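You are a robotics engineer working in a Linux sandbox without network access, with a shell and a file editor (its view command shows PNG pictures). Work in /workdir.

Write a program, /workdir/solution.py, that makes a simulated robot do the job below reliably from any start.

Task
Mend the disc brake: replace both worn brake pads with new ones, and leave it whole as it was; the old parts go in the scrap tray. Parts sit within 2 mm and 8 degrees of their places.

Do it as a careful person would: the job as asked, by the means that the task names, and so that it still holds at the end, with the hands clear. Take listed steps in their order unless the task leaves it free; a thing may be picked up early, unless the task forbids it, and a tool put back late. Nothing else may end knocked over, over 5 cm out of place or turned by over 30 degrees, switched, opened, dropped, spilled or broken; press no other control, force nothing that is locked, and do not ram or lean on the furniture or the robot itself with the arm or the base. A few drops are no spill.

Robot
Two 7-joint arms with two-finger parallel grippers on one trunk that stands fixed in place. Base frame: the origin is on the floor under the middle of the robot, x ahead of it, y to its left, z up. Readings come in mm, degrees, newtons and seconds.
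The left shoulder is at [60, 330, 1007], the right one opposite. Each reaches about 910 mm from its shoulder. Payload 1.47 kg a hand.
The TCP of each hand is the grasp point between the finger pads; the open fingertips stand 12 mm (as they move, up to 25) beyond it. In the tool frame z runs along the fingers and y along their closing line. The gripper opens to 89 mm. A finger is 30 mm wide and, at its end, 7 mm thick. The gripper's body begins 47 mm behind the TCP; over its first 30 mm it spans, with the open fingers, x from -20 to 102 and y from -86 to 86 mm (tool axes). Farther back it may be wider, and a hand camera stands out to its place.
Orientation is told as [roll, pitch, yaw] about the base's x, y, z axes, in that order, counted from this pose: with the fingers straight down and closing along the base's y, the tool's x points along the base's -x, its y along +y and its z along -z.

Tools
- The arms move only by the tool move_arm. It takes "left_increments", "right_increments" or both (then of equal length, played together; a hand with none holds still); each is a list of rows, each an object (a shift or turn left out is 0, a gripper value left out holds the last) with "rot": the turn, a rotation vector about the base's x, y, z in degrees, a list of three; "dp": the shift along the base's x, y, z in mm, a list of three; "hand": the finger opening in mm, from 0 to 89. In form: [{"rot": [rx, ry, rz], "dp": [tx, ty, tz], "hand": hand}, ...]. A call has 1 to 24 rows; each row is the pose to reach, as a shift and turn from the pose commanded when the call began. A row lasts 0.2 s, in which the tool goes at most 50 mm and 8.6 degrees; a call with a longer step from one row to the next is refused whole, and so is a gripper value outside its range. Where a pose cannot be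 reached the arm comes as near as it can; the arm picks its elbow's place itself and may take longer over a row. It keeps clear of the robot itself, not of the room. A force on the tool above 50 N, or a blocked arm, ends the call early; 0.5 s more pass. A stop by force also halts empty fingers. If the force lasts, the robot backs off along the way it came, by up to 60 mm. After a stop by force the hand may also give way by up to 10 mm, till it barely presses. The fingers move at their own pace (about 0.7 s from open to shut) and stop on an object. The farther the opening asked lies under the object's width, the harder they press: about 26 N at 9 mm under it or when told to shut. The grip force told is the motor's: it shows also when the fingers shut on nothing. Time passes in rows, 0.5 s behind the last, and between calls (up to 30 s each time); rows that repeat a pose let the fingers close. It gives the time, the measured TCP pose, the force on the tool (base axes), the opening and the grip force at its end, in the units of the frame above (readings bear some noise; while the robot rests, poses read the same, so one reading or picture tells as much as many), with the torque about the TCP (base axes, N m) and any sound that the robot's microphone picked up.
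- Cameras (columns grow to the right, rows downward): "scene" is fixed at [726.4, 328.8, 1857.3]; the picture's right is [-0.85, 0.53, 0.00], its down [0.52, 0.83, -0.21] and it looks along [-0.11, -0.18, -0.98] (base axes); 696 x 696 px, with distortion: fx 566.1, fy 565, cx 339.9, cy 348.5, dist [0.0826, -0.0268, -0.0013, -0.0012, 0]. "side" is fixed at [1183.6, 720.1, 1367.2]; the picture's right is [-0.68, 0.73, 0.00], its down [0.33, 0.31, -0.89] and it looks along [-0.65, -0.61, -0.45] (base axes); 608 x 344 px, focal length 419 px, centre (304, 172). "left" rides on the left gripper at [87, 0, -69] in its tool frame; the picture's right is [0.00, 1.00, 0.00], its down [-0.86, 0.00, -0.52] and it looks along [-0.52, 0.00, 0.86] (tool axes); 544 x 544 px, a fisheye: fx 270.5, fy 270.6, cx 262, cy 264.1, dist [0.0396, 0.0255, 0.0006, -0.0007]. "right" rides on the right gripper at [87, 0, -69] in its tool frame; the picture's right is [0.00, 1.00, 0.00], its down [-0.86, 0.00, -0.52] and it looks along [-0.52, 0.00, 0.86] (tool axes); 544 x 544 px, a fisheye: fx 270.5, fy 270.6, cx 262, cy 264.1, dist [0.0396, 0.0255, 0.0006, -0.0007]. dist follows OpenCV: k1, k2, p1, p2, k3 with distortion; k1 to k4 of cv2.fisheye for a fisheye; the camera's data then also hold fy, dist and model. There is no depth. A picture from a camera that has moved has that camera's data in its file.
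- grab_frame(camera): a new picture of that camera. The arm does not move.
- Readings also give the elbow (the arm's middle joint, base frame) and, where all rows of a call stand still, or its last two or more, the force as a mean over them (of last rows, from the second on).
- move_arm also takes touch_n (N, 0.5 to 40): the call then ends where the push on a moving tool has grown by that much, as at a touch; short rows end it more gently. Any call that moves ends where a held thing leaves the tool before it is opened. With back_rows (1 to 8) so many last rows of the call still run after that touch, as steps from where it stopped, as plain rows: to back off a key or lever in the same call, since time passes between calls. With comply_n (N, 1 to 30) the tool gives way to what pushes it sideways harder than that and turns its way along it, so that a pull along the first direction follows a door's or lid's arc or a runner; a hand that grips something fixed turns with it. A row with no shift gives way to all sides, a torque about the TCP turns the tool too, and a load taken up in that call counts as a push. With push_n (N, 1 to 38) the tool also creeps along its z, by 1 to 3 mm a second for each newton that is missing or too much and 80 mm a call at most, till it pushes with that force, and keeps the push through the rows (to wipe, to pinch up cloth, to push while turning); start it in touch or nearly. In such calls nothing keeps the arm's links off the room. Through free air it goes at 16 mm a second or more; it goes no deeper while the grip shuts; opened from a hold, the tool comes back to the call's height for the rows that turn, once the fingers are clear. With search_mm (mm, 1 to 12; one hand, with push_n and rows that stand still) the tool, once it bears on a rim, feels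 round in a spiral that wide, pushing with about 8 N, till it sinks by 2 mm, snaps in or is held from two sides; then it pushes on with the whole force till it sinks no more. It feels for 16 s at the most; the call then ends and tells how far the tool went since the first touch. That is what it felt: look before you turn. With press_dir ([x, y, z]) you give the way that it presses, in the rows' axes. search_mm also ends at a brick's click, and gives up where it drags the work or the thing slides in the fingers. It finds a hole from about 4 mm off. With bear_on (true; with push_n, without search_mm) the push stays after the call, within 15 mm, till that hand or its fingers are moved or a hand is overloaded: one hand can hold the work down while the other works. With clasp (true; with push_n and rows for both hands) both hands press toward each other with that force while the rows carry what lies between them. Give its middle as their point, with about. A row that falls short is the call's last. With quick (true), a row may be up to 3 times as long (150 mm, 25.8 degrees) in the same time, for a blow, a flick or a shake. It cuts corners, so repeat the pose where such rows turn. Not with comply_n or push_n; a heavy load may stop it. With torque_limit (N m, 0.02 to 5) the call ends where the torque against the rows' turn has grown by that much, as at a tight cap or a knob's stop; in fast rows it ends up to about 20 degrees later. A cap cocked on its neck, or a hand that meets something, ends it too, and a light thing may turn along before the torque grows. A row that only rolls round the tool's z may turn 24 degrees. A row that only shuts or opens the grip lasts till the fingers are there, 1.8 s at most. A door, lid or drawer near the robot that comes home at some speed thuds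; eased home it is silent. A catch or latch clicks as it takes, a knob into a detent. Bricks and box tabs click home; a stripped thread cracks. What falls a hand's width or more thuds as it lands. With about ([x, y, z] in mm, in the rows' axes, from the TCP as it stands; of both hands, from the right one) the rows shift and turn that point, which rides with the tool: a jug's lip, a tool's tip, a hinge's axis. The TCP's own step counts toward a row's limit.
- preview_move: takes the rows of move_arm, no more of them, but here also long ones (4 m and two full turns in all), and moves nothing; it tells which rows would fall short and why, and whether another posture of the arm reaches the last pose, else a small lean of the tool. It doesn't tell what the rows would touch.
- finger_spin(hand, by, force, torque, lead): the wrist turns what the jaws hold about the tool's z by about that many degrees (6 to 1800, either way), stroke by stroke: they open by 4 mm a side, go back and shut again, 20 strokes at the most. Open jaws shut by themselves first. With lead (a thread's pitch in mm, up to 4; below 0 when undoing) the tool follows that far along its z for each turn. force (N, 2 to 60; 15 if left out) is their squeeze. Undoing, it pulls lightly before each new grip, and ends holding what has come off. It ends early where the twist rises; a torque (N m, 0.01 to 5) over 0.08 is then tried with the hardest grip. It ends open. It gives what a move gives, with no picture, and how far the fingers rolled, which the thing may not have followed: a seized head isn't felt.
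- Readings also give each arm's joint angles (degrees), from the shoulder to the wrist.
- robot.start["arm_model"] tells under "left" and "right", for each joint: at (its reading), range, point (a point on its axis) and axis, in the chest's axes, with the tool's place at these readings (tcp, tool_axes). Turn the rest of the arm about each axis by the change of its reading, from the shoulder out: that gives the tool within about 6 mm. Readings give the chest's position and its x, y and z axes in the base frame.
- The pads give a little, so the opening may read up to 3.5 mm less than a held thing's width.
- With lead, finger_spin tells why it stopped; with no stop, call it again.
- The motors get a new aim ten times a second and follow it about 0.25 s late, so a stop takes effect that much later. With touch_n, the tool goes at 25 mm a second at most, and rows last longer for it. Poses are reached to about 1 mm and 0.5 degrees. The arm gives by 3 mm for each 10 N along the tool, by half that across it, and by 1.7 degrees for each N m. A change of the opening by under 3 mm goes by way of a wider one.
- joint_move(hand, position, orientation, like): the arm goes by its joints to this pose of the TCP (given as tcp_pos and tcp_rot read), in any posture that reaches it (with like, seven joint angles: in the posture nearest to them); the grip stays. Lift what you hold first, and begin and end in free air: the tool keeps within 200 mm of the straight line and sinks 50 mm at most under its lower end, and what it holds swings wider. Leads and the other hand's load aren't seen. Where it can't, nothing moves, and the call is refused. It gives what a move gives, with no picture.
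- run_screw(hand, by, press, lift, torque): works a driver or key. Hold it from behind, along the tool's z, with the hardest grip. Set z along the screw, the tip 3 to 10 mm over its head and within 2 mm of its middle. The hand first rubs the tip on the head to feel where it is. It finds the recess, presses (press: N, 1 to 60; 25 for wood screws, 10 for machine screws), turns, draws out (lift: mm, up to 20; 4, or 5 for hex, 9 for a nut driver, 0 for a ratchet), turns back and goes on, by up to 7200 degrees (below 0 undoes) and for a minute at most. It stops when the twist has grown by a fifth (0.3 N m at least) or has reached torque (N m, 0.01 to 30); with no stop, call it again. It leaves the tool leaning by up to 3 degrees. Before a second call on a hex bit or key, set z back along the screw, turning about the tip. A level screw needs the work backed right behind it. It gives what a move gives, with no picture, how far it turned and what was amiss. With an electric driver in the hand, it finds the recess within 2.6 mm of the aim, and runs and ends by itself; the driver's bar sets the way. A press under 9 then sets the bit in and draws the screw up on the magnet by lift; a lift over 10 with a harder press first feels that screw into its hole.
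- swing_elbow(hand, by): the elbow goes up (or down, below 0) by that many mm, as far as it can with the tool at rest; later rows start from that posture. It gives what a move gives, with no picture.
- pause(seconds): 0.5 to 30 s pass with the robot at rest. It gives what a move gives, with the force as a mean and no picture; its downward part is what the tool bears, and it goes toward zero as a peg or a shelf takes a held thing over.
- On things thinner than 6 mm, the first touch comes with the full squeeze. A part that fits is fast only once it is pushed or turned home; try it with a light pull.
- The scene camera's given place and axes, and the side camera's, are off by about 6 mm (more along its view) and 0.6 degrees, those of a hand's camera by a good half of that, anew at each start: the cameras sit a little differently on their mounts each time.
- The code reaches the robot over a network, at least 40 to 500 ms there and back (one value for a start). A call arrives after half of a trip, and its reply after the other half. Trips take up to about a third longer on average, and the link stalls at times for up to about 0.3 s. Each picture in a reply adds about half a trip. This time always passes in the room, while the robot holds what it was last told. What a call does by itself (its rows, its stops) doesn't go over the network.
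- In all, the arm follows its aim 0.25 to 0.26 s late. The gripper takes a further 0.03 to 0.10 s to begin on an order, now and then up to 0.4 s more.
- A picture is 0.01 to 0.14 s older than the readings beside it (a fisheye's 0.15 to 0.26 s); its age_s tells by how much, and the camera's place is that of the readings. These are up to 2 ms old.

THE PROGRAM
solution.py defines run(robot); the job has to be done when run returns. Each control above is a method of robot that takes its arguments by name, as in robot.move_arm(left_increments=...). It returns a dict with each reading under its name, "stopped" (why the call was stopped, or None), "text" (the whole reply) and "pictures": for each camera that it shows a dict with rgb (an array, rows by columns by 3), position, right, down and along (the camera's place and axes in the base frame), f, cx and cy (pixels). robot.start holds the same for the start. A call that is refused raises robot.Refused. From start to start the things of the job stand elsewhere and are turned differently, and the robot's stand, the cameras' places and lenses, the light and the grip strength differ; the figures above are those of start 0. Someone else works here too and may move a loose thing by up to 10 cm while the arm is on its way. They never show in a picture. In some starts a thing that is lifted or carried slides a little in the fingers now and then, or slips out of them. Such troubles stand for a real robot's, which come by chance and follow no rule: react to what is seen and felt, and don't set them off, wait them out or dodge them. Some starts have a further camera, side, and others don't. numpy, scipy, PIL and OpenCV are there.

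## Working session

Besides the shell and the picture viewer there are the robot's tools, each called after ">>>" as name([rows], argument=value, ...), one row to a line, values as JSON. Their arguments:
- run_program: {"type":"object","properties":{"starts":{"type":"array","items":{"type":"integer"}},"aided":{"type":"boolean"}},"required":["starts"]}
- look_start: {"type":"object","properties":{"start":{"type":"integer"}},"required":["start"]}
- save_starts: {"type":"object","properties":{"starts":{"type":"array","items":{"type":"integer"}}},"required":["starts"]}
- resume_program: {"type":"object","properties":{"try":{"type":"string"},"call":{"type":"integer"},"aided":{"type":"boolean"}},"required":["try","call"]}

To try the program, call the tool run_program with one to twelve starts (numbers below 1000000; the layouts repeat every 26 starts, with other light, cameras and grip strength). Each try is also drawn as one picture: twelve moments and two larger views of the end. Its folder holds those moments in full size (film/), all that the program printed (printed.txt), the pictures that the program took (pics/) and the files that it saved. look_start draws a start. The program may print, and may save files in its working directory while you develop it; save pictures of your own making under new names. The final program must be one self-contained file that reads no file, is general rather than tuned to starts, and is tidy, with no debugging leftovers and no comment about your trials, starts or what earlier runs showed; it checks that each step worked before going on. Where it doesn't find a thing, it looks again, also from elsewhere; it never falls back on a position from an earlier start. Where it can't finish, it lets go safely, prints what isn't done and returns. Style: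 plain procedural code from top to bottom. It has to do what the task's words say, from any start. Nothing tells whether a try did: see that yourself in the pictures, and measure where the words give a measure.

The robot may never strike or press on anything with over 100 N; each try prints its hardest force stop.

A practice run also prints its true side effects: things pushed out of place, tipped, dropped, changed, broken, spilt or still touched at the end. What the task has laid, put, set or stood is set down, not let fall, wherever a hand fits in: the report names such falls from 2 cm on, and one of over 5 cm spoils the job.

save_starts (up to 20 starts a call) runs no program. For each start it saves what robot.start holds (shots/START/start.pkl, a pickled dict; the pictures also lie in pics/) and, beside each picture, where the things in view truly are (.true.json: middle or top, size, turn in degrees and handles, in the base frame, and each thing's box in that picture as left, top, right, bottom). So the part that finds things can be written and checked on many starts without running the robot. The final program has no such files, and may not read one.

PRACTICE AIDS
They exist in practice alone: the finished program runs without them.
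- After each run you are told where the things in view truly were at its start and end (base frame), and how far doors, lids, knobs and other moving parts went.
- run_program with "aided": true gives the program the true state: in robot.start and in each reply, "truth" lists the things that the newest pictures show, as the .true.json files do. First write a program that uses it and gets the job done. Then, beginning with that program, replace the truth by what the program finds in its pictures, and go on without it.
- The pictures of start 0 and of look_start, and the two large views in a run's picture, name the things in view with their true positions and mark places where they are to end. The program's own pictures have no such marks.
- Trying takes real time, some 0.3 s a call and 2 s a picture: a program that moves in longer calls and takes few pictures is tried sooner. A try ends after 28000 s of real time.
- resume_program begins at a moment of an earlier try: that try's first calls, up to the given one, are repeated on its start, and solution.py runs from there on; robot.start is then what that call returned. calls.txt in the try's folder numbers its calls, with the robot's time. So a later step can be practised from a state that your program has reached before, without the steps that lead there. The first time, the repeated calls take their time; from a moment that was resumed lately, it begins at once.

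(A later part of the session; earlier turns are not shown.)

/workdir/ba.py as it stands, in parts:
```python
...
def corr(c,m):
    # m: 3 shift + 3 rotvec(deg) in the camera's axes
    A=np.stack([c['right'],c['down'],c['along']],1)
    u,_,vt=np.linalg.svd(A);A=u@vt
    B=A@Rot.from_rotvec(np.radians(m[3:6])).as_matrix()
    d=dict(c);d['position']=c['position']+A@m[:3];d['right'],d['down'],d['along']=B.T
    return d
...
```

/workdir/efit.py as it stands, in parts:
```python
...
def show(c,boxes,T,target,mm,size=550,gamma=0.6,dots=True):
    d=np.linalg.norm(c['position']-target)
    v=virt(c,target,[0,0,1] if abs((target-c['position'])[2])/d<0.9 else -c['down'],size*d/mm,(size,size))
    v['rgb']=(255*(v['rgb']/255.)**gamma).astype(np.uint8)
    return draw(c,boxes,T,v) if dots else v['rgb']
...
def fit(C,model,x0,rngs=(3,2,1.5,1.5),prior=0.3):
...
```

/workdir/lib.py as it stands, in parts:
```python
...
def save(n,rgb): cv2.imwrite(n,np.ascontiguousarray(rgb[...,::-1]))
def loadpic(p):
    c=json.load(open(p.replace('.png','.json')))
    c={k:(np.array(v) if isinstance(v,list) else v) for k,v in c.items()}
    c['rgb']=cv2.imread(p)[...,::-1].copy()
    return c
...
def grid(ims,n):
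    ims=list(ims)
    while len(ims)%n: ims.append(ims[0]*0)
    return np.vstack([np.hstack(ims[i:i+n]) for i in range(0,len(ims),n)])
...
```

View /workdir/v/a.png

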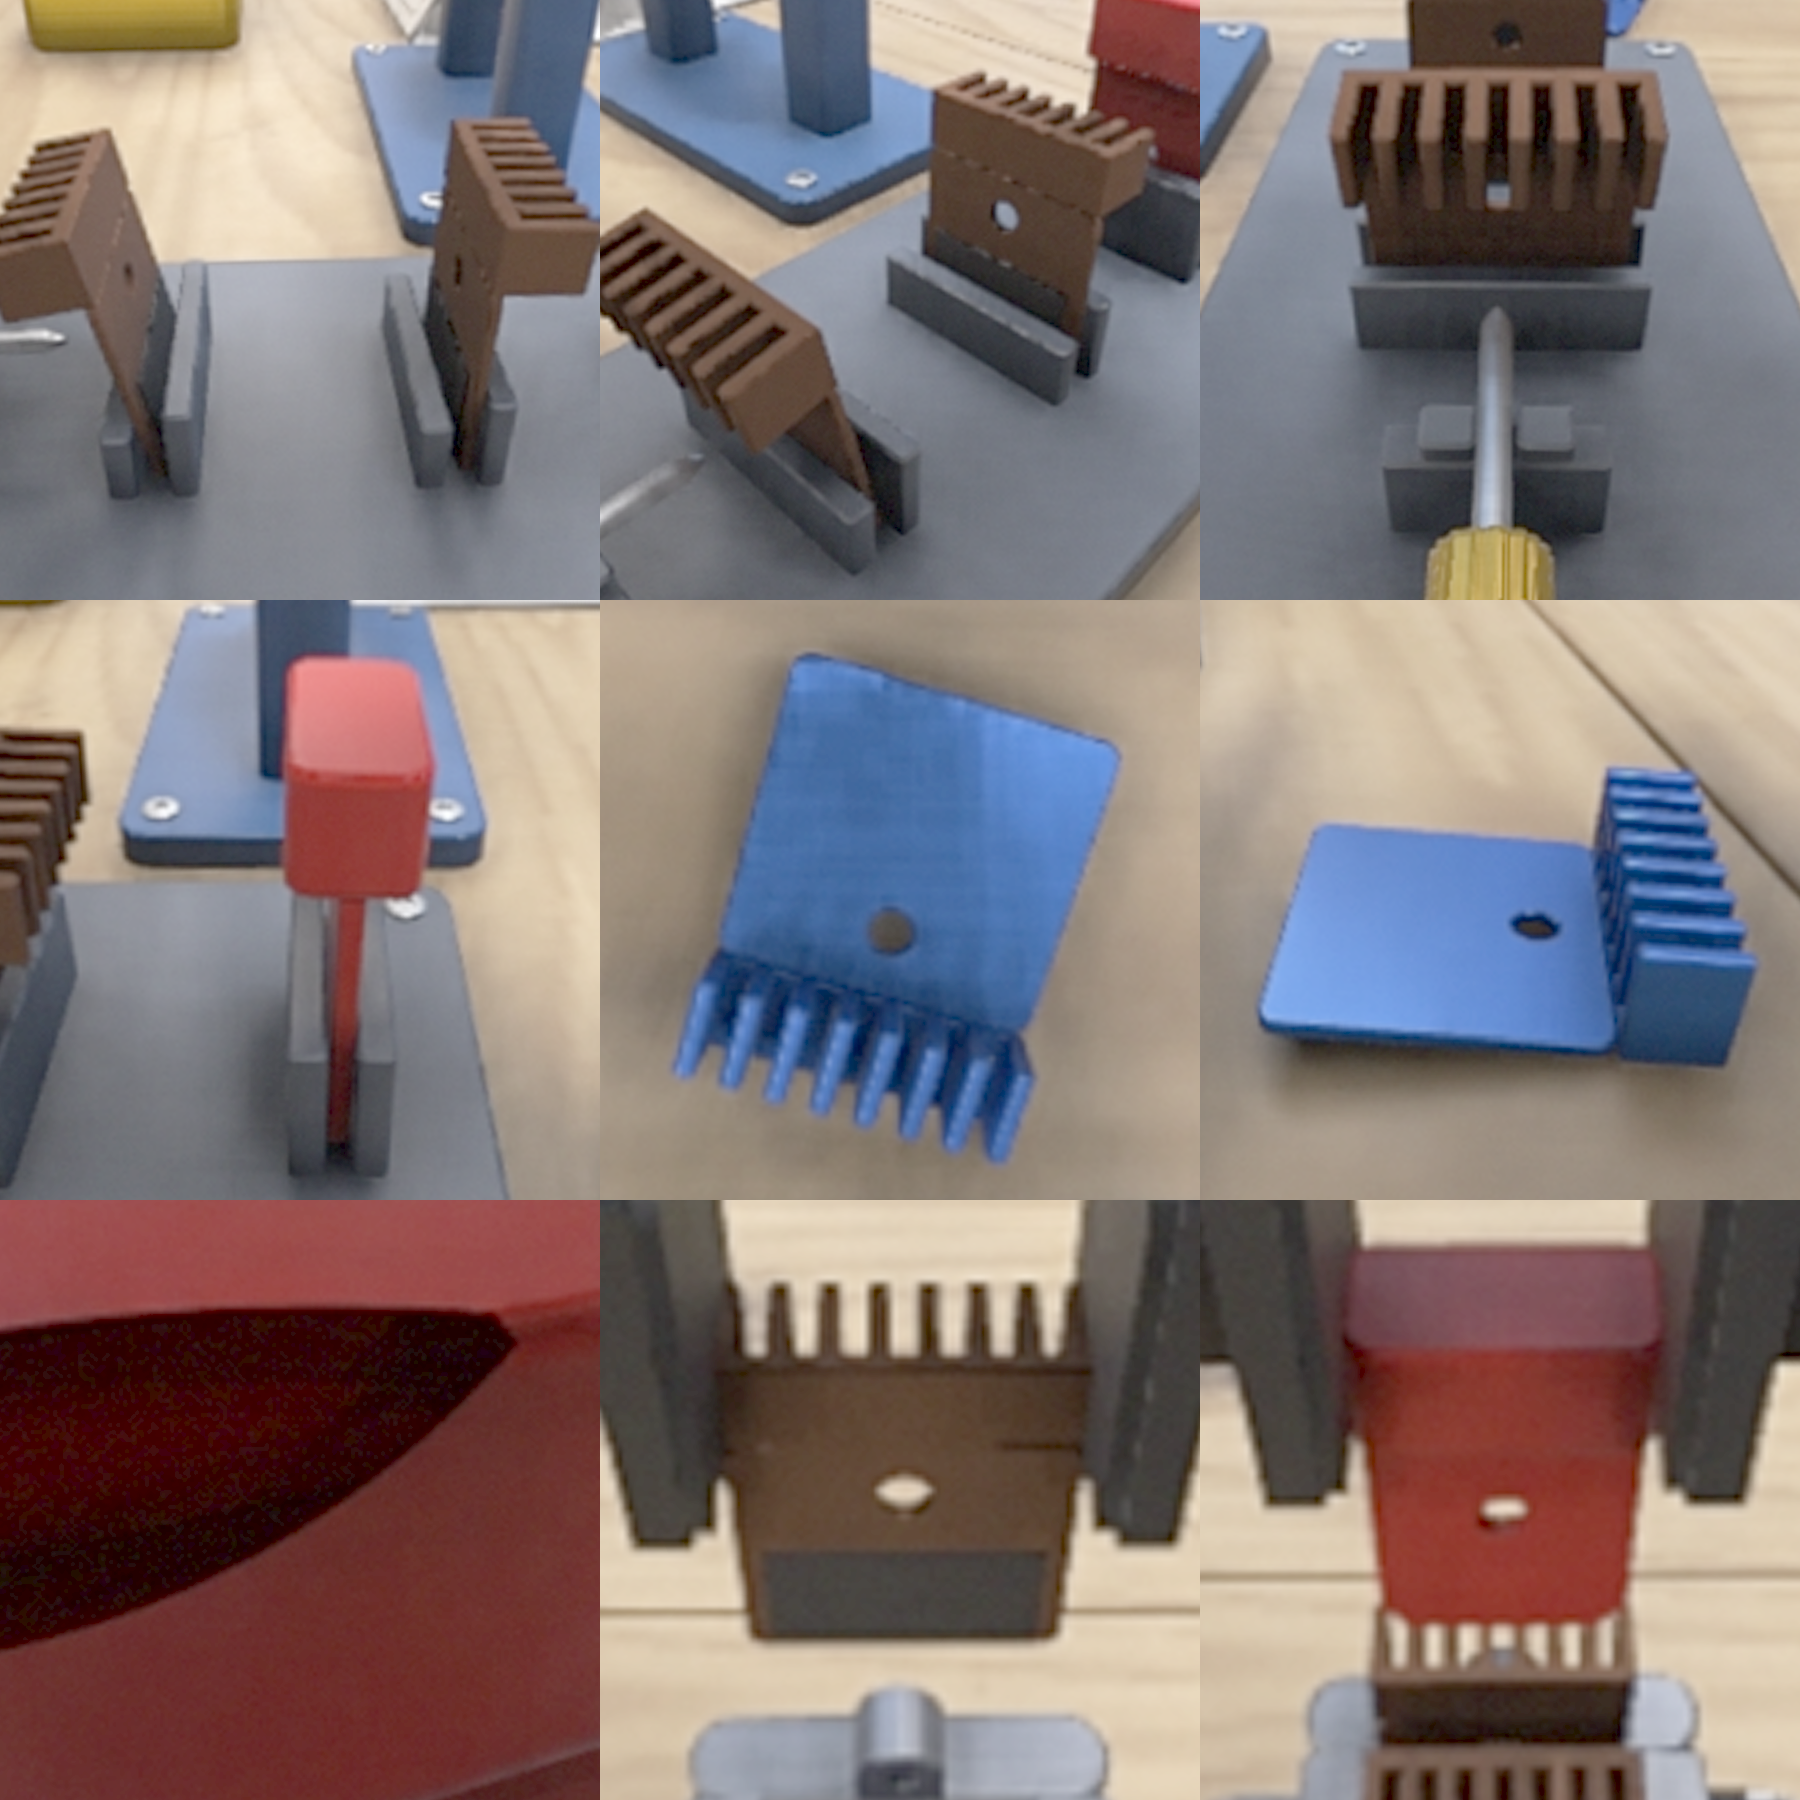

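```bash
cd /workdir; cat > t2.py <<'E'
from efit import *
np.set_printoptions(precision=2,suppress=True,linewidth=150)
m=np.load('m006.npy')
L=lambda n,r='009': corr(loadpic(f'runs/{r}_start6/pics/{n:03d}_right.png'),m)
O=np.array([550,9.3,0])
d=dict(w=15.5,t=1.7,hz=32,W=17,hf=1.9,hb=0.3,fd=10,ft=1.8,lw=13.7,l0=0.7,l1=18,lt=1.0,H=42)
def pad(x,new=False):
    globals().update(zip(d,x))
    b=[[-w,w,-t,0,0,hz],[-W,W,-hf,hb,hz,H],[-lw,lw,-t-(2.2 if new else lt),-t,l0,l1]]
    for c in np.linspace(-W+ft/2,W-ft/2,8): b.append([c-ft/2,c+ft/2,hb,fd,hz,H])
    return np.array(b)
E=lambda *a: Rot.from_euler('zxz',a,degrees=True).as_matrix()
groups=[([L(116),L(121),L(76,'007')],E(0,0,-90),O+[6.6,0,890]),([L(129)],E(0,0,-90),O+[8.8,0,946]),
 ([L(178),L(182),L(196)],E(0,-8,-90),O+[-39.5,-125,828])]
C=[c for g in groups for c in g[0]]
n=len(d)
def model(x):
    T=[]
    for i,g in enumerate(groups):
        y=x[n+6*i:n+6*i+6];T+=[(Rot.from_rotvec(np.radians(y[3:])).as_matrix()@g[1],g[2]+y[:3])]*len(g[0])
    return pad(x[:n]),T
x=fit(C,model,np.r_[list(d.values()),np.zeros(6*len(groups))],(4,3,2,2,1.5,1.5))
print({k:round(float(v),2) for k,v in zip(d,x)});print(x[n:].reshape(-1,6))
b,T=model(x)
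save('v/a.png',grid([show(c,b,t,t[0]@[0,0,24]+t[1],60,480) for c,t in zip(C,T)],4))
E
python3 t2.py
```

```text
n 1900 med 0.375
{'w': 17.11, 't': -0.01, 'hz': 35.37, 'W': 16.88, 'hf': 0.99, 'hb': 1.34, 'fd': 10.45, 'ft': 2.03, 'lw': 16.81, 'l0': 2.68, 'l1': 20.56, 'lt': 1.67, 'H': 45.15}
[[-1.27 -0.45 -3.82 -0.51  0.34 -0.05]
 [ 0.3  -0.39 -4.21 -0.16 -1.4  -0.48]
 [-2.46 -1.18 -2.91 -0.71 -2.08  0.35]]
```

View /workdir/v/a.png

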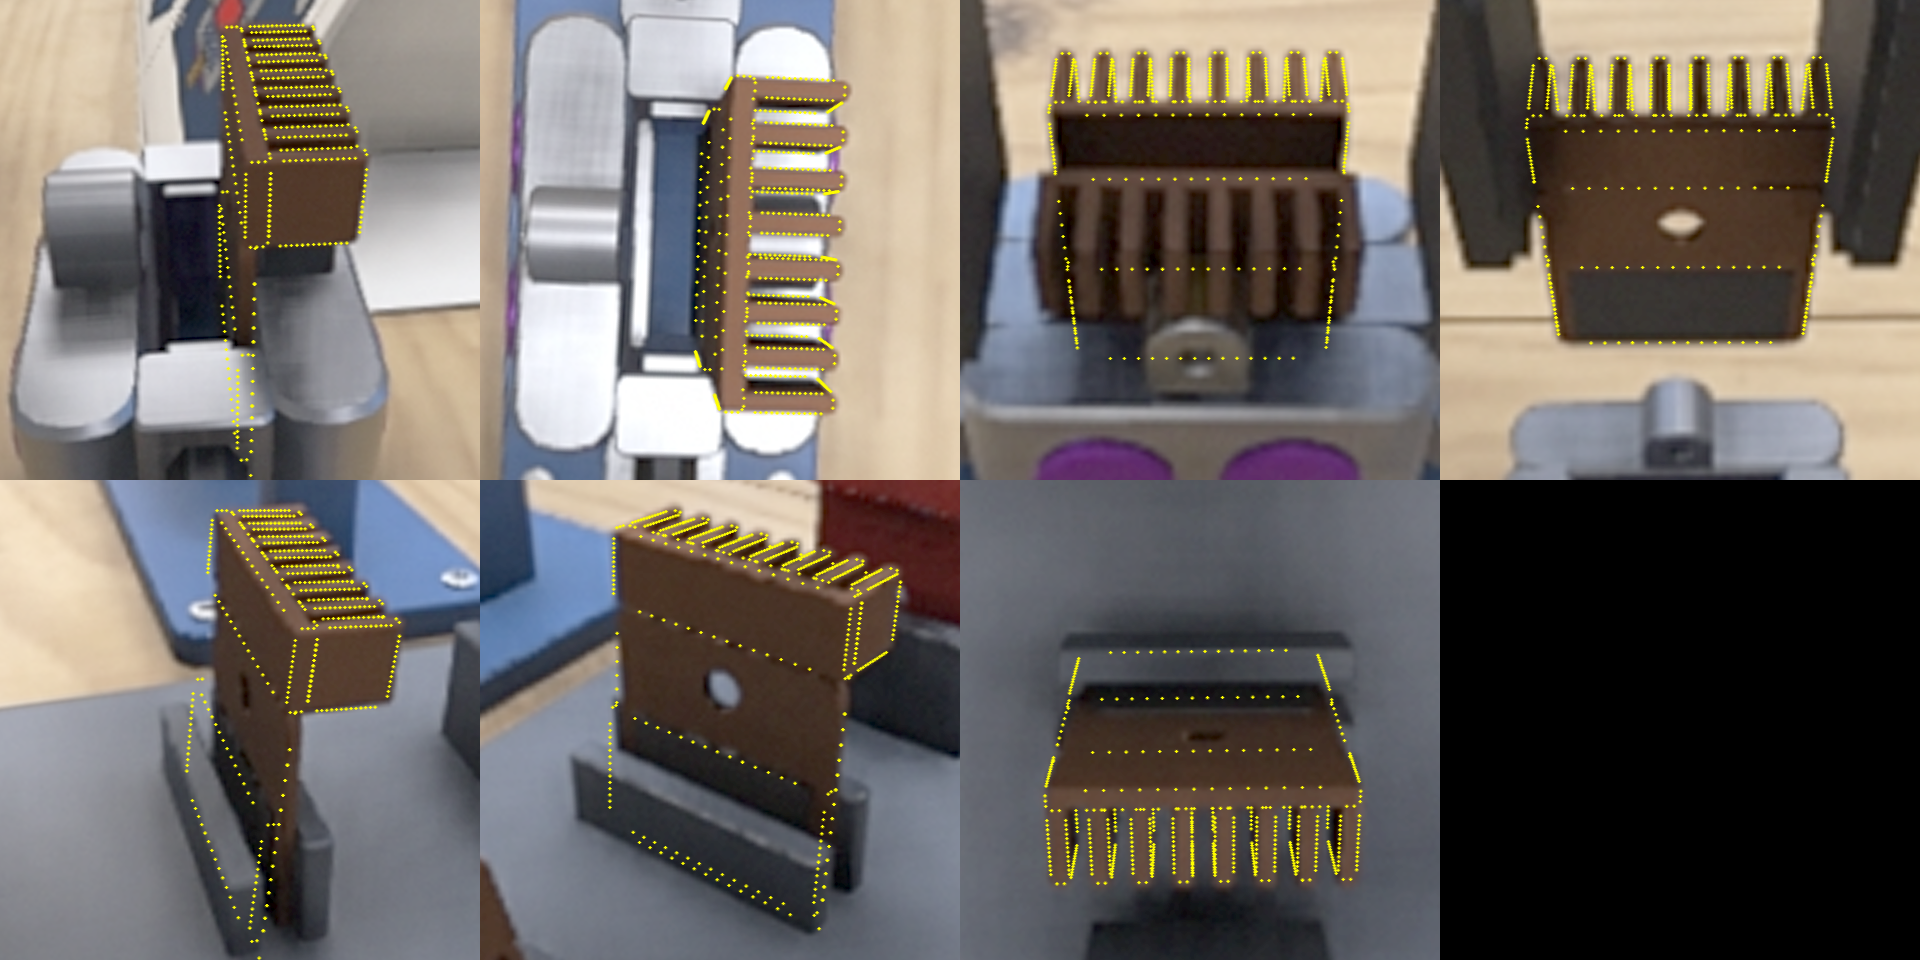

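```bash
cd /workdir; ls; wc -l *.py; cat lib.py; cat kin.py; cat base.py
```

```text
ba.py
base.py
efit.py
kin.py
lib.py
m003.npy
m006.npy
pics
runs
shots
solution.py
start0
t1.py
t2.py
v
   38 ba.py
   70 base.py
   67 efit.py
   39 kin.py
   78 lib.py
  162 solution.py
    8 t1.py
   25 t2.py
  487 total
import pickle, json, glob, numpy as np, cv2
def start(s): return pickle.load(open(f'/workdir/shots/{s}/start.pkl','rb'))
def truth(s):
    allt=[]
    for f in glob.glob(f'/workdir/shots/{s}/pics/*.true.json'):
        for t in json.load(open(f))['things']:
            t=dict(t); t.pop('box',None)
            if t not in allt: allt.append(t)
    return allt
def project(c,P):
    P=np.atleast_2d(np.asarray(P,float))-np.asarray(c['position'])
    x=P@np.asarray(c['right']);y=P@np.asarray(c['down']);z=P@np.asarray(c['along'])
    fy=c.get('fy',c['f']); m=c.get('model')
    if m=='fisheye':
        r=np.hypot(x,y)+1e-12; th=np.arctan2(r,z); k=c['dist']
        td=th*(1+k[0]*th**2+k[1]*th**4+k[2]*th**6+k[3]*th**8)
        a=x/r*td;b=y/r*td
    else:
        a=x/z;b=y/z
        if 'dist' in c:
            k=c['dist'];r2=a*a+b*b;g=1+k[0]*r2+k[1]*r2**2+k[4]*r2**3
            a,b=a*g+2*k[2]*a*b+k[3]*(r2+2*a*a), b*g+k[2]*(r2+2*b*b)+2*k[3]*a*b
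    return np.stack([c['f']*a+c['cx'],fy*b+c['cy']],-1)
def save(n,rgb): cv2.imwrite(n,np.ascontiguousarray(rgb[...,::-1]))
def loadpic(p):
    c=json.load(open(p.replace('.png','.json')))
    c={k:(np.array(v) if isinstance(v,list) else v) for k,v in c.items()}
    c['rgb']=cv2.imread(p)[...,::-1].copy()
    return c
def ortho(c,ctr,half,res=2.0,z=None):
    n=int(2*half*res)
    u=(np.arange(n)-n/2+.5)/res
    X,Y=np.meshgrid(u,u)
    P=np.stack([ctr[0]-Y,ctr[1]-X,np.full_like(X,ctr[2])],-1).reshape(-1,3)
    uv=project(c,P).reshape(n,n,2).astype(np.float32)
    return cv2.remap(c['rgb'],uv[...,0],uv[...,1],cv2.INTER_CUBIC)
def crop(c,P,half=80,scale=6,gamma=1.0):
    u,v=project(c,P)[0]
    M=np.array([[scale,0,(half-u)*scale],[0,scale,(half-v)*scale]],float)
    im=cv2.warpAffine(c['rgb'],M,(int(2*half*scale),)*2,flags=cv2.INTER_CUBIC)
    if gamma!=1: im=(255*(im/255.)**gamma).astype(np.uint8)
    return im
def grid(ims,n):
    ims=list(ims)
    while len(ims)%n: ims.append(ims[0]*0)
    return np.vstack([np.hstack(ims[i:i+n]) for i in range(0,len(ims),n)])
from scipy.spatial.transform import Rotation as Rot
R0=np.diag([-1.,1,-1])
def rpy2R(r): return Rot.from_euler('xyz',r,degrees=True).as_matrix()@R0
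def virt(c,target,up,f,size):
    # re-render as a pinhole camera looking at target
    a=np.array(target,float)-c['position'];a/=np.linalg.norm(a)
    r=np.cross(a,up);r/=np.linalg.norm(r);d=np.cross(a,r)
    W,H=size
    X,Y=np.meshgrid((np.arange(W)-W/2)/f,(np.arange(H)-H/2)/f)
    P=c['position']+100*(a+X[...,None]*r+Y[...,None]*d)
    uv=project(c,P.reshape(-1,3)).reshape(H,W,2).astype(np.float32)
    return dict(rgb=cv2.remap(c['rgb'],uv[...,0],uv[...,1],cv2.INTER_CUBIC),position=c['position'],right=r,down=d,along=a,f=f,cx=W/2,cy=H/2)
def planeview(c,o,ex,ey,xr,yr,res,gamma=1,gridstep=10):
    # picture on the plane o+x*ex+y*ey; y upward
    xs=np.arange(xr[0],xr[1],1/res);ys=np.arange(yr[1],yr[0],-1/res)
    X,Y=np.meshgrid(xs,ys)
    P=np.array(o,float)+X[...,None]*np.array(ex)+Y[...,None]*np.array(ey)
    uv=project(c,P.reshape(-1,3)).reshape(*X.shape,2).astype(np.float32)
    im=cv2.remap(c['rgb'],uv[...,0],uv[...,1],cv2.INTER_CUBIC)
    im=(255*(im/255.)**gamma).astype(np.uint8)
    if gridstep:
        ov=im.copy()
        for x in np.arange(np.ceil(xr[0]/gridstep)*gridstep,xr[1],gridstep):
            u=int(round((x-xr[0])*res));cv2.line(ov,(u,0),(u,im.shape[0]),(0,255,0),1)
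        for y in np.arange(np.ceil(yr[0]/gridstep)*gridstep,yr[1],gridstep):
            v=int(round((yr[1]-y)*res));cv2.line(ov,(0,v),(im.shape[1],v),(0,255,0),1)
        im=cv2.addWeighted(ov,0.35,im,0.65,0)
        for x in np.arange(np.ceil(xr[0]/gridstep)*gridstep,xr[1],gridstep):
            u=int(round((x-xr[0])*res));cv2.putText(im,'%g'%x,(u+1,12),0,0.38,(255,255,0),1)
        for y in np.arange(np.ceil(yr[0]/gridstep)*gridstep,yr[1],gridstep):
            v=int(round((yr[1]-y)*res));cv2.putText(im,'%g'%y,(0,v-1),0,0.38,(255,255,0),1)
    return im
import numpy as np
from scipy.spatial.transform import Rotation as Rot
def rotm(a,t):
    K=np.array([[0,-a[2],a[1]],[a[2],0,-a[0]],[-a[1],a[0],0]])
    return np.eye(3)+np.sin(t)*K+(1-np.cos(t))*K@K
def fk(m,q,chest=np.array([0,0,1007.])):
    R=np.eye(3);t=np.array(chest,float);P=[];A=[]
    for i in range(7):
        a=np.array(m['axis'][i]);a=a/np.linalg.norm(a);p=np.array(m['point'][i])
        P.append(R@p+t);A.append(R@a)
        Q=rotm(a,np.radians(q[i]-m['at'][i]))
        t=t+R@(p-Q@p);R=R@Q
    return R@np.array(m['tcp'])+t,R@np.array(m['tool_axes']).T,np.array(P),np.array(A)
def ik(m,p,R,q0,iters=60):
    q=np.array(q0,float);rg=np.array(m['range'])
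    for _ in range(iters):
        t,Rt,P,A=fk(m,q)
        e=np.r_[p-t,200*Rot.from_matrix(R@Rt.T).as_rotvec()]
        if np.linalg.norm(e)<0.02: return q,True
        J=np.r_[np.cross(A,t-P).T,200*A.T]
        dq=np.degrees(J.T@np.linalg.solve(J@J.T+25*np.eye(6),e))
        dq*=min(1,15/np.abs(dq).max())
        q=np.clip(q+dq,rg[:,0]+3,rg[:,1]-3)
    return q,False
def ikpref(m,p,R,side):
    best=None
    az=np.degrees(np.arctan2(p[1]-330*side,p[0]-60))*(-side)
    for j7 in (-120,0,120):
        q=np.array([az,15,0,80,0,70,j7],float)
        for k in range(4):
            q[2]=0
            q,ok=ik(m,p,R,q)
        if ok and (best is None or abs(q[6])+3*abs(q[2])<abs(best[6])+3*abs(best[2])): best=q
    return best
def viewpose(T,az,tilt,dist,off=0):
    a=np.radians(az);t=np.radians(tilt)
    z=np.array([np.cos(a)*np.sin(t),np.sin(a)*np.sin(t),-np.cos(t)])
    R=axes(z,[-np.sin(a),np.cos(a),0])
    return np.array(T)-R@np.array([87-off,0,dist-69.]),R
import numpy as np, time
from scipy.spatial.transform import Rotation as Rot
np.set_printoptions(precision=2,suppress=True,linewidth=200)
R0=np.diag([-1.,1,-1])
def rpy2R(r): return Rot.from_euler('xyz',r,degrees=True).as_matrix()@R0
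def R2rpy(R): return Rot.from_matrix(R@R0.T).as_euler('xyz',degrees=True)
S={'cmd':{}}
def upd(r):
    S['r']=r; return r
def pose(h):
    r=S['r']; return np.array(r[h+'_tcp_pos'],float), rpy2R(r[h+'_tcp_rot'])
def init(robot):
    upd(robot.start if 'left_tcp_pos' in robot.start else robot.pause(seconds=0.5))
    for h in ('left','right'): S['cmd'][h]=pose(h)
def goto(robot,h,p,R=None,hand=None,step=45,hold=1,quiet=False,**kw):
    p0,Ra=S['cmd'][h]
    if R is None: R=Ra
    if p is None: p=p0
    p=np.array(p,float)
    d=p-p0; rv=Rot.from_matrix(R@Ra.T).as_rotvec(degrees=True)
    n=int(max(1,np.ceil(np.linalg.norm(d)/step),np.ceil(np.linalg.norm(rv)/8)))
    seq=list(range(1,n+1))+[n]*hold
    done=0
    while seq:
        part,seq=seq[:24],seq[24:]
        rows=[]
        for i in part:
            row={'dp':list(map(float,d*(i-done)/n)),'rot':list(map(float,rv*(i-done)/n))}
            if hand is not None: row['hand']=hand
            rows.append(row)
        r=upd(robot.move_arm(**{h+'_increments':rows},**kw)); done=part[-1]
        if r['stopped']: print('stopped',r['stopped']); break
    q,Rq=pose(h)
    S['cmd'][h]=(q,Rq) if r['stopped'] else (p,R)
    if not quiet: print(h,'goto',np.round(p,1),'err',np.round(q-p,1),Rot.from_matrix(Rq@R.T).as_rotvec(degrees=True),r[h+'_joint angles'],'F',r[h+'_contact_force'],'T',r[h+'_wrist_torque'],'w',r[h+'_gripper_width'],r[h+'_gripper_force'],r['t'])
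    for l in r['text'].split('\n'):
        if not (l.startswith('left_') or l.startswith('right_') or l.startswith('chest') or l.startswith('t:') or 'joints allow' in l): print('   TXT',l)
    return r
def axes(z,y):
    z=np.array(z,float);z/=np.linalg.norm(z);y=np.array(y,float);y-=z*(y@z);y/=np.linalg.norm(y)
    return np.stack([np.cross(y,z),y,z],1)
def lookpose(target,dirv,dist,y):
    a=np.array(dirv,float);a/=np.linalg.norm(a)
    y=np.array(y,float);y-=a*(y@a);y/=np.linalg.norm(y)
    Cb=np.stack([y,np.cross(a,y),a],1)
    Ct=np.array([[0,1,0],[-0.856,0,-0.517],[-0.517,0,0.856]]).T
    u,_,vt=np.linalg.svd(Cb@Ct.T);R=u@vt
    return np.array(target)-a*dist-R@np.array([87,0,-69.]),R
def snap(robot,h):
    return robot.grab_frame(camera=h)['pictures'][h]
def jmove(robot,h,p,R,like=None):
    kw={} if like is None else {'like':[float(v) for v in like]}
    t0=S['r']['t']
    try: r=upd(robot.joint_move(hand=h,position=[float(v) for v in p],orientation=[float(v) for v in R2rpy(R)],**kw))
    except robot.Refused as e:
        print('REFUSED',e); return
    q,Rq=pose(h); S['cmd'][h]=(np.array(p,float),R)
    print(h,'jmove',np.round(p,1),'err',np.round(q-p,1),Rot.from_matrix(Rq@R.T).as_rotvec(degrees=True),r[h+'_joint angles'],like,r['stopped'],r['t']-t0)
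    for l in r['text'].split('\n'):
        if not (l.startswith('left_') or l.startswith('right_') or l.startswith('chest') or l.startswith('t:') or 'joints allow' in l): print('   TXT',l)
def settle(robot,h,p,R=None,tol=0.25,n=4):
    # move, then take up the remaining error that the readings show
    p=np.array(p,float)
    r=goto(robot,h,p,R,hold=2,quiet=True)
    for i in range(n):
        e=p-pose(h)[0]
        if np.abs(e).max()<tol: break
        r=goto(robot,h,S['cmd'][h][0]+e,hold=1,quiet=True)
        print('    settle',e,'->',p-pose(h)[0])
    return r
```

```bash
cd /workdir; cat ba.py; cat efit.py; cat solution.py | tail -80; ls shots/0 shots/0/pics; cat shots/0/pics/000_scene.true.json
```

```text
from lib import *
from scipy.optimize import least_squares
def corr(c,m):
    # m: 3 shift + 3 rotvec(deg) in the camera's axes
    A=np.stack([c['right'],c['down'],c['along']],1)
    u,_,vt=np.linalg.svd(A);A=u@vt
    B=A@Rot.from_rotvec(np.radians(m[3:6])).as_matrix()
    d=dict(c);d['position']=c['position']+A@m[:3];d['right'],d['down'],d['along']=B.T
    return d
def blob(c,P,rad=3.0,search=8):
    # bright disc near P
    res=4;h=search+6
    im=planeview(c,P,[1,0,0],[0,1,0],(-h,h),(-h,h),res,1,0).astype(np.float32).min(2)
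    n=int(5*res);yy,xx=np.mgrid[-n:n+1,-n:n+1]/res
    T=np.clip((rad-np.hypot(xx,yy))*1.5+.5,0,1).astype(np.float32)
    s=cv2.matchTemplate(im,T,cv2.TM_CCOEFF_NORMED)
    j,i=np.unravel_index(s.argmax(),s.shape)
    if s[j,i]<0.8 or min(i,j)<1 or max(i,j)>=len(s)-1: return None
    di=(s[j,i+1]-s[j,i-1])/(2*(2*s[j,i]-s[j,i+1]-s[j,i-1]));dj=(s[j+1,i]-s[j-1,i])/(2*(2*s[j,i]-s[j+1,i]-s[j-1,i]))
    Q=np.array(P)+[-h+(i+di+n)/res,h-(j+dj+n)/res,0]
    uv=project(c,Q)[0]
    if min(uv)<8 or max(uv)>536: return None
    return uv
def adjust(C,B,free=True,m=None):
    m=np.zeros(6) if m is None else m;B=np.array(B,float)
    for it in range(3):
        obs=[(i,k,blob(corr(c,m),b,search=8 if it==0 else 3)) for i,c in enumerate(C) for k,b in enumerate(B)]
        obs=[o for o in obs if o[2] is not None]
        def f(x):
            cc=[corr(c,x[:6]) for c in C];P=x[6:].reshape(-1,3)
            w=np.array([.01,.01,5]) if free else np.array([5,5,5.])
            return np.r_[np.concatenate([project(cc[i],P[k])[0]-uv for i,k,uv in obs]),((P-B0)*w).ravel()]
        if it==0:B0=B.copy()
        r=least_squares(f,np.r_[m,B.ravel()],loss='soft_l1',f_scale=.5)
        m=r.x[:6];B=r.x[6:].reshape(-1,3)
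    e=r.fun[:2*len(obs)].reshape(-1,2)
    print(len(obs),'rms',np.sqrt((e**2).mean()),'med',np.median(np.abs(e)),'m',m.round(2))
    return m,B,obs,e
from ba import *
import itertools
def box_samples(boxes,step=1.5):
    # boxes: (n,6) lo/hi -> sample spec (box, corner bits, axis, t)
    out=[]
    for k,b in enumerate(boxes):
        for ax in range(3):
            L=b[2*ax+1]-b[2*ax];n=max(1,min(14,int(L/step)))
            for s in itertools.product((0,1),repeat=2):
                for t in (np.arange(n)+.5)/n*0.8+0.1:
                    w=list(s);w.insert(ax,t);out.append([k,ax]+w)
    return np.array(out)
def pts(boxes,sp):
    b=boxes[sp[:,0].astype(int)].reshape(-1,3,2)
    return b[...,0]+(b[...,1]-b[...,0])*sp[:,2:]
def blocked(P,C,boxes,eps=0.15):
    d=(C-P)[:,None];d=np.where(np.abs(d)<1e-9,1e-9,d)
    b=boxes.reshape(-1,3,2)
    t0=(b[None,...,0]+eps-P[:,None])/d;t1=(b[None,...,1]-eps-P[:,None])/d
    return ((np.minimum(t0,t1).max(2)<np.maximum(t0,t1).min(2))&(np.maximum(t0,t1).min(2)>0)).any(1)
def visible(boxes,sp,Cl):
    P=pts(boxes,sp)
    n=np.where(np.arange(3)[None]==sp[:,1:2],0,sp[:,2:]*2-1)
    front=((Cl-P)*n>0).any(1)
    return front&~blocked(P,Cl,boxes)
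def draw(c,boxes,T,view,color=(255,255,0)):
    sp=box_samples(boxes,0.7);R,t=T
    v=visible(boxes,sp,R.T@(c['position']-t))
    uv=project(view,pts(boxes,sp)[v]@R.T+t)
    im=view['rgb']
    for u in uv:
        if np.isfinite(u).all() and abs(u).max()<5000: cv2.circle(im,(int(u[0]*8),int(u[1]*8)),8,color,-1,cv2.LINE_AA,3)
    return im
def show(c,boxes,T,target,mm,size=550,gamma=0.6,dots=True):
    d=np.linalg.norm(c['position']-target)
    v=virt(c,target,[0,0,1] if abs((target-c['position'])[2])/d<0.9 else -c['down'],size*d/mm,(size,size))
    v['rgb']=(255*(v['rgb']/255.)**gamma).astype(np.uint8)
    return draw(c,boxes,T,v) if dots else v['rgb']
def match(c,P,D,rng):
    uv=project(c,P);tg=project(c,P+0.2*D)-uv;tg/=np.linalg.norm(tg,axis=1,keepdims=True)+1e-9
    nr=np.stack([-tg[:,1],tg[:,0]],1);s=np.arange(-rng-1,rng+1.01,.25)
    im=np.sqrt(c['rgb'].astype(np.float32))*16
    prof=0
    for a in (-1,0,1):
        q=(uv[:,None]+nr[:,None]*s[None,:,None]+a*tg[:,None]).astype(np.float32)
        prof=prof+cv2.remap(im,q[...,0],q[...,1],cv2.INTER_CUBIC)/3
    g=np.linalg.norm(prof[:,4:]-prof[:,:-4],axis=2);s=s[2:-2]
    k=(g*np.exp(-.5*(s/rng)**2)).argmax(1);gm=g[np.arange(len(k)),k]
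    w=np.clip(g-0.6*gm[:,None],0,None)*(np.abs(s[None]-s[k][:,None])<1.3)
    off=(w*s).sum(1)/(w.sum(1)+1e-9)
    ok=(gm>7)&(k>0)&(k<len(s)-1)&(uv.min(1)>5)&(uv.max(1)<539)
    return uv+nr*off[:,None],nr,ok
def fit(C,model,x0,rngs=(3,2,1.5,1.5),prior=0.3):
    # model(x)-> boxes, list of (R,t) per view
    x=np.array(x0,float)
    for rng in rngs:
        boxes,Ts=model(x);sp=box_samples(boxes);M=[]
        for c,(R,t) in zip(C,Ts):
            v=visible(boxes,sp,R.T@(c['position']-t));s=sp[v]
            q,nr,ok=match(c,pts(boxes,s)@R.T+t,R.T[s[:,1].astype(int)],rng)
            M.append((s[ok],q[ok],nr[ok]))
        def f(y):
            boxes,Ts=model(y)
            return np.concatenate([((project(c,pts(boxes,s)@R.T+t)-q)*nr).sum(1) for c,(R,t),(s,q,nr) in zip(C,Ts,M)]+[prior*(y-x0)])
        r=least_squares(f,x,loss='cauchy',f_scale=0.4);x=r.x
    print('n',len(r.fun),'med',np.median(np.abs(r.fun)).round(3))
    return x
    return R@np.array(m['tcp'])+t,R@np.array(m['tool_axes']).T,np.array(P),np.array(A)
def ik(m,p,R,q0,iters=60):
    q=np.array(q0,float);rg=np.array(m['range'])
    for _ in range(iters):
        t,Rt,P,A=fk(m,q)
        e=np.r_[p-t,200*Rot.from_matrix(R@Rt.T).as_rotvec()]
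        if np.linalg.norm(e)<0.02: return q,True
        J=np.r_[np.cross(A,t-P).T,200*A.T]
        dq=np.degrees(J.T@np.linalg.solve(J@J.T+25*np.eye(6),e))
        dq*=min(1,15/np.abs(dq).max())
        q=np.clip(q+dq,rg[:,0]+3,rg[:,1]-3)
    return q,False
def ikpref(m,p,R,side):
    best=None
    az=np.degrees(np.arctan2(p[1]-330*side,p[0]-60))*(-side)
    for j7 in (-120,0,120):
        q=np.array([az,15,0,80,0,70,j7],float)
        for k in range(4):
            q[2]=0
            q,ok=ik(m,p,R,q)
        if ok and (best is None or abs(q[6])+3*abs(q[2])<abs(best[6])+3*abs(best[2])): best=q
    return best
def viewpose(T,az,tilt,dist,off=0):
    a=np.radians(az);t=np.radians(tilt)
    z=np.array([np.cos(a)*np.sin(t),np.sin(a)*np.sin(t),-np.cos(t)])
    R=axes(z,[-np.sin(a),np.cos(a),0])
    return np.array(T)-R@np.array([87-off,0,dist-69.]),R
import pickle
def run(robot):
    init(robot); M=pickle.load(open('/workdir/shots/6/start.pkl','rb'))['arm_model'] if 'arm_model' not in robot.start else robot.start['arm_model']
    h='right'
    O=np.array([550,9.3,0.]); R=rpy2R([0,0,0])
    def view(T,az,tilt,dist,off=10):
        p,R=viewpose(O+T,az,tilt,dist,off)
        q=ikpref(M[h],p,R,-1)
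        if q is None: print('no ik',T,az,tilt); return
        up=p+[0,0,max(0,1020-p[2])]
        q2,ok=ik(M[h],up,R,q)
        if ok: jmove(robot,h,up,R,q2)
        else: print('no up'); return
        goto(robot,h,p,R,hold=3,quiet=True); snap(robot,h); print('view',T,az,tilt)
        goto(robot,h,up,R,quiet=True)
    def home(p):
        jmove(robot,h,O+p,R,ikpref(M[h],O+p,R,-1))
    def down(z,n=4):
        p=S['cmd'][h][0].copy();p[2]=z
        goto(robot,h,p,step=1.5,touch_n=n); r=upd(robot.pause(seconds=0.5)); print('DOWN',pose(h)[0]-O,r[h+'_contact_force'])
    def lift(dz,step=45):
        goto(robot,h,S['cmd'][h][0]+[0,0,dz],step=step,hold=2)
    lift(2)
    goto(robot,h,O+[-92,-125,900],R); down(896.5)
    goto(robot,h,O+[-86,-125,896.5],step=0.5,touch_n=2);goto(robot,h,None,hold=3)
    down(878)
    goto(robot,h,None,hand=46,hold=3); lift(30); snap(robot,h); lift(100)
    home([10,0,1030])
    view([0,0,910],90,45,90,10)
    view([0,0,910],-90,0,100,0)
    home([10,0,1030])
    goto(robot,h,O+[10,0,946],hand=46,hold=3)
    goto(robot,h,None,hand=15,hold=3)
    lift(45,5); lift(10); snap(robot,h)
    goto(robot,h,O+[-36,-125,1000]);goto(robot,h,O+[-36,-125,905]);down(896.5)
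    goto(robot,h,O+[-30,-125,896.5],step=0.5,touch_n=2);goto(robot,h,None,hold=3)
    down(878)
    goto(robot,h,None,hand=46,hold=3); lift(30); snap(robot,h); lift(100)
    view([0,0,905],0,0,90,0)
    view([0,0,905],0,0,90,50)
    view([0,0,905],0,45,90,10)
    view([0,0,905],90,45,90,10)
    view([0,0,905],90,0,90,0)
    view([0,0,905],180,0,90,50)
    view([0,0,905],45,40,90,10)
    view([-65,-125,850],90,50,110,10)
    view([-65,-125,850],45,45,110,10)
    view([-85,-125,850],0,50,100,10)
    view([5,-125,860],90,50,100,10)
    view([-65,-125,860],0,0,110,10)
    view([62,-146,826],0,0,100,10)
    view([62,-146,826],74,45,90,10)
    view([62,-146,826],-20,45,100,10)
shots/0:
pics
start.pkl

shots/0/pics:
000_left.json
000_left.png
000_left.true.json
000_right.json
000_right.png
000_right.true.json
000_scene.json
000_scene.png
000_scene.true.json
000_side.json
000_side.png
000_side.true.json
{"time_s": 0.0, "things": [{"name": "pad spacer", "centre": [550.0, 10.0, 920.0], "size": [28.0, 14.0, 52.0], "yaw": -90.0, "tilt": 0, "foot_top_z": [894.0, 946.0], "box": [315, 248, 329, 272]}, {"name": "new brake pad", "centre": [560.0, -63.0, 835.0], "size": [34.0, 14.0, 42.0], "yaw": 117.0, "tilt": 95, "foot_top_z": [826.0, 844.0], "box": [285, 238, 311, 264]}, {"name": "new brake pad", "centre": [593.0, 40.0, 833.0], "size": [34.0, 14.0, 42.0], "yaw": 117.0, "tilt": 113, "foot_top_z": [818.0, 848.0], "box": [299, 289, 326, 317]}, {"name": "pad pin", "centre": [544.0, 10.0, 915.0], "size": [11.0, 11.0, 47.0], "yaw": -90.0, "tilt": 90, "foot_top_z": [909.0, 921.0], "box": [313, 252, 337, 268]}, {"name": "worn brake pad", "centre": [560.0, 10.0, 911.0], "size": [34.0, 13.0, 42.0], "yaw": -90.0, "tilt": 0, "foot_top_z": [890.0, 932.0], "box": [309, 252, 325, 273]}, {"name": "worn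 brake pad", "centre": [540.0, 10.0, 911.0], "size": [34.0, 13.0, 42.0], "yaw": 90.0, "tilt": 0, "foot_top_z": [890.0, 932.0], "box": [321, 247, 335, 271]}, {"name": "scrap", "top": [427.0, 24.0, 824.0], "size": [104.0, 74.0], "yaw": 36.0}, {"name": "scrap tray", "centre": [427.0, 24.0, 835.0], "size": [110.0, 80.0, 30.0], "yaw": 36.0, "tilt": 0, "foot_top_z": [820.0, 850.0], "box": [352, 218, 410, 285]}, {"name": "leaflet", "centre": [548.0, 409.0, 953.0], "size": [420.0, 193.0, 265.0], "yaw": -94.0, "tilt": 0, "foot_top_z": [820.0, 1085.0], "box": [339, 332, 552, 624]}, {"name": "spray bottle trigger", "centre": [780.0, -169.0, 1000.0], "handles": [[783.0, -175.0, 995.0]], "moves": "turns", "axis": [0.94, 0.34, 0.0], "pivot": [779.0, -165.0, 1023.0], "now": -0.0, "shut_open": [0.0, 20.0]}, {"name": "spray bottle", "centre": [770.0, -140.0, 932.0], "size": [99.0, 52.0, 225.0], "yaw": 110.0, "tilt": 0, "foot_top_z": [820.0, 1045.0], "box": [120, 204, 208, 294]}]}
```

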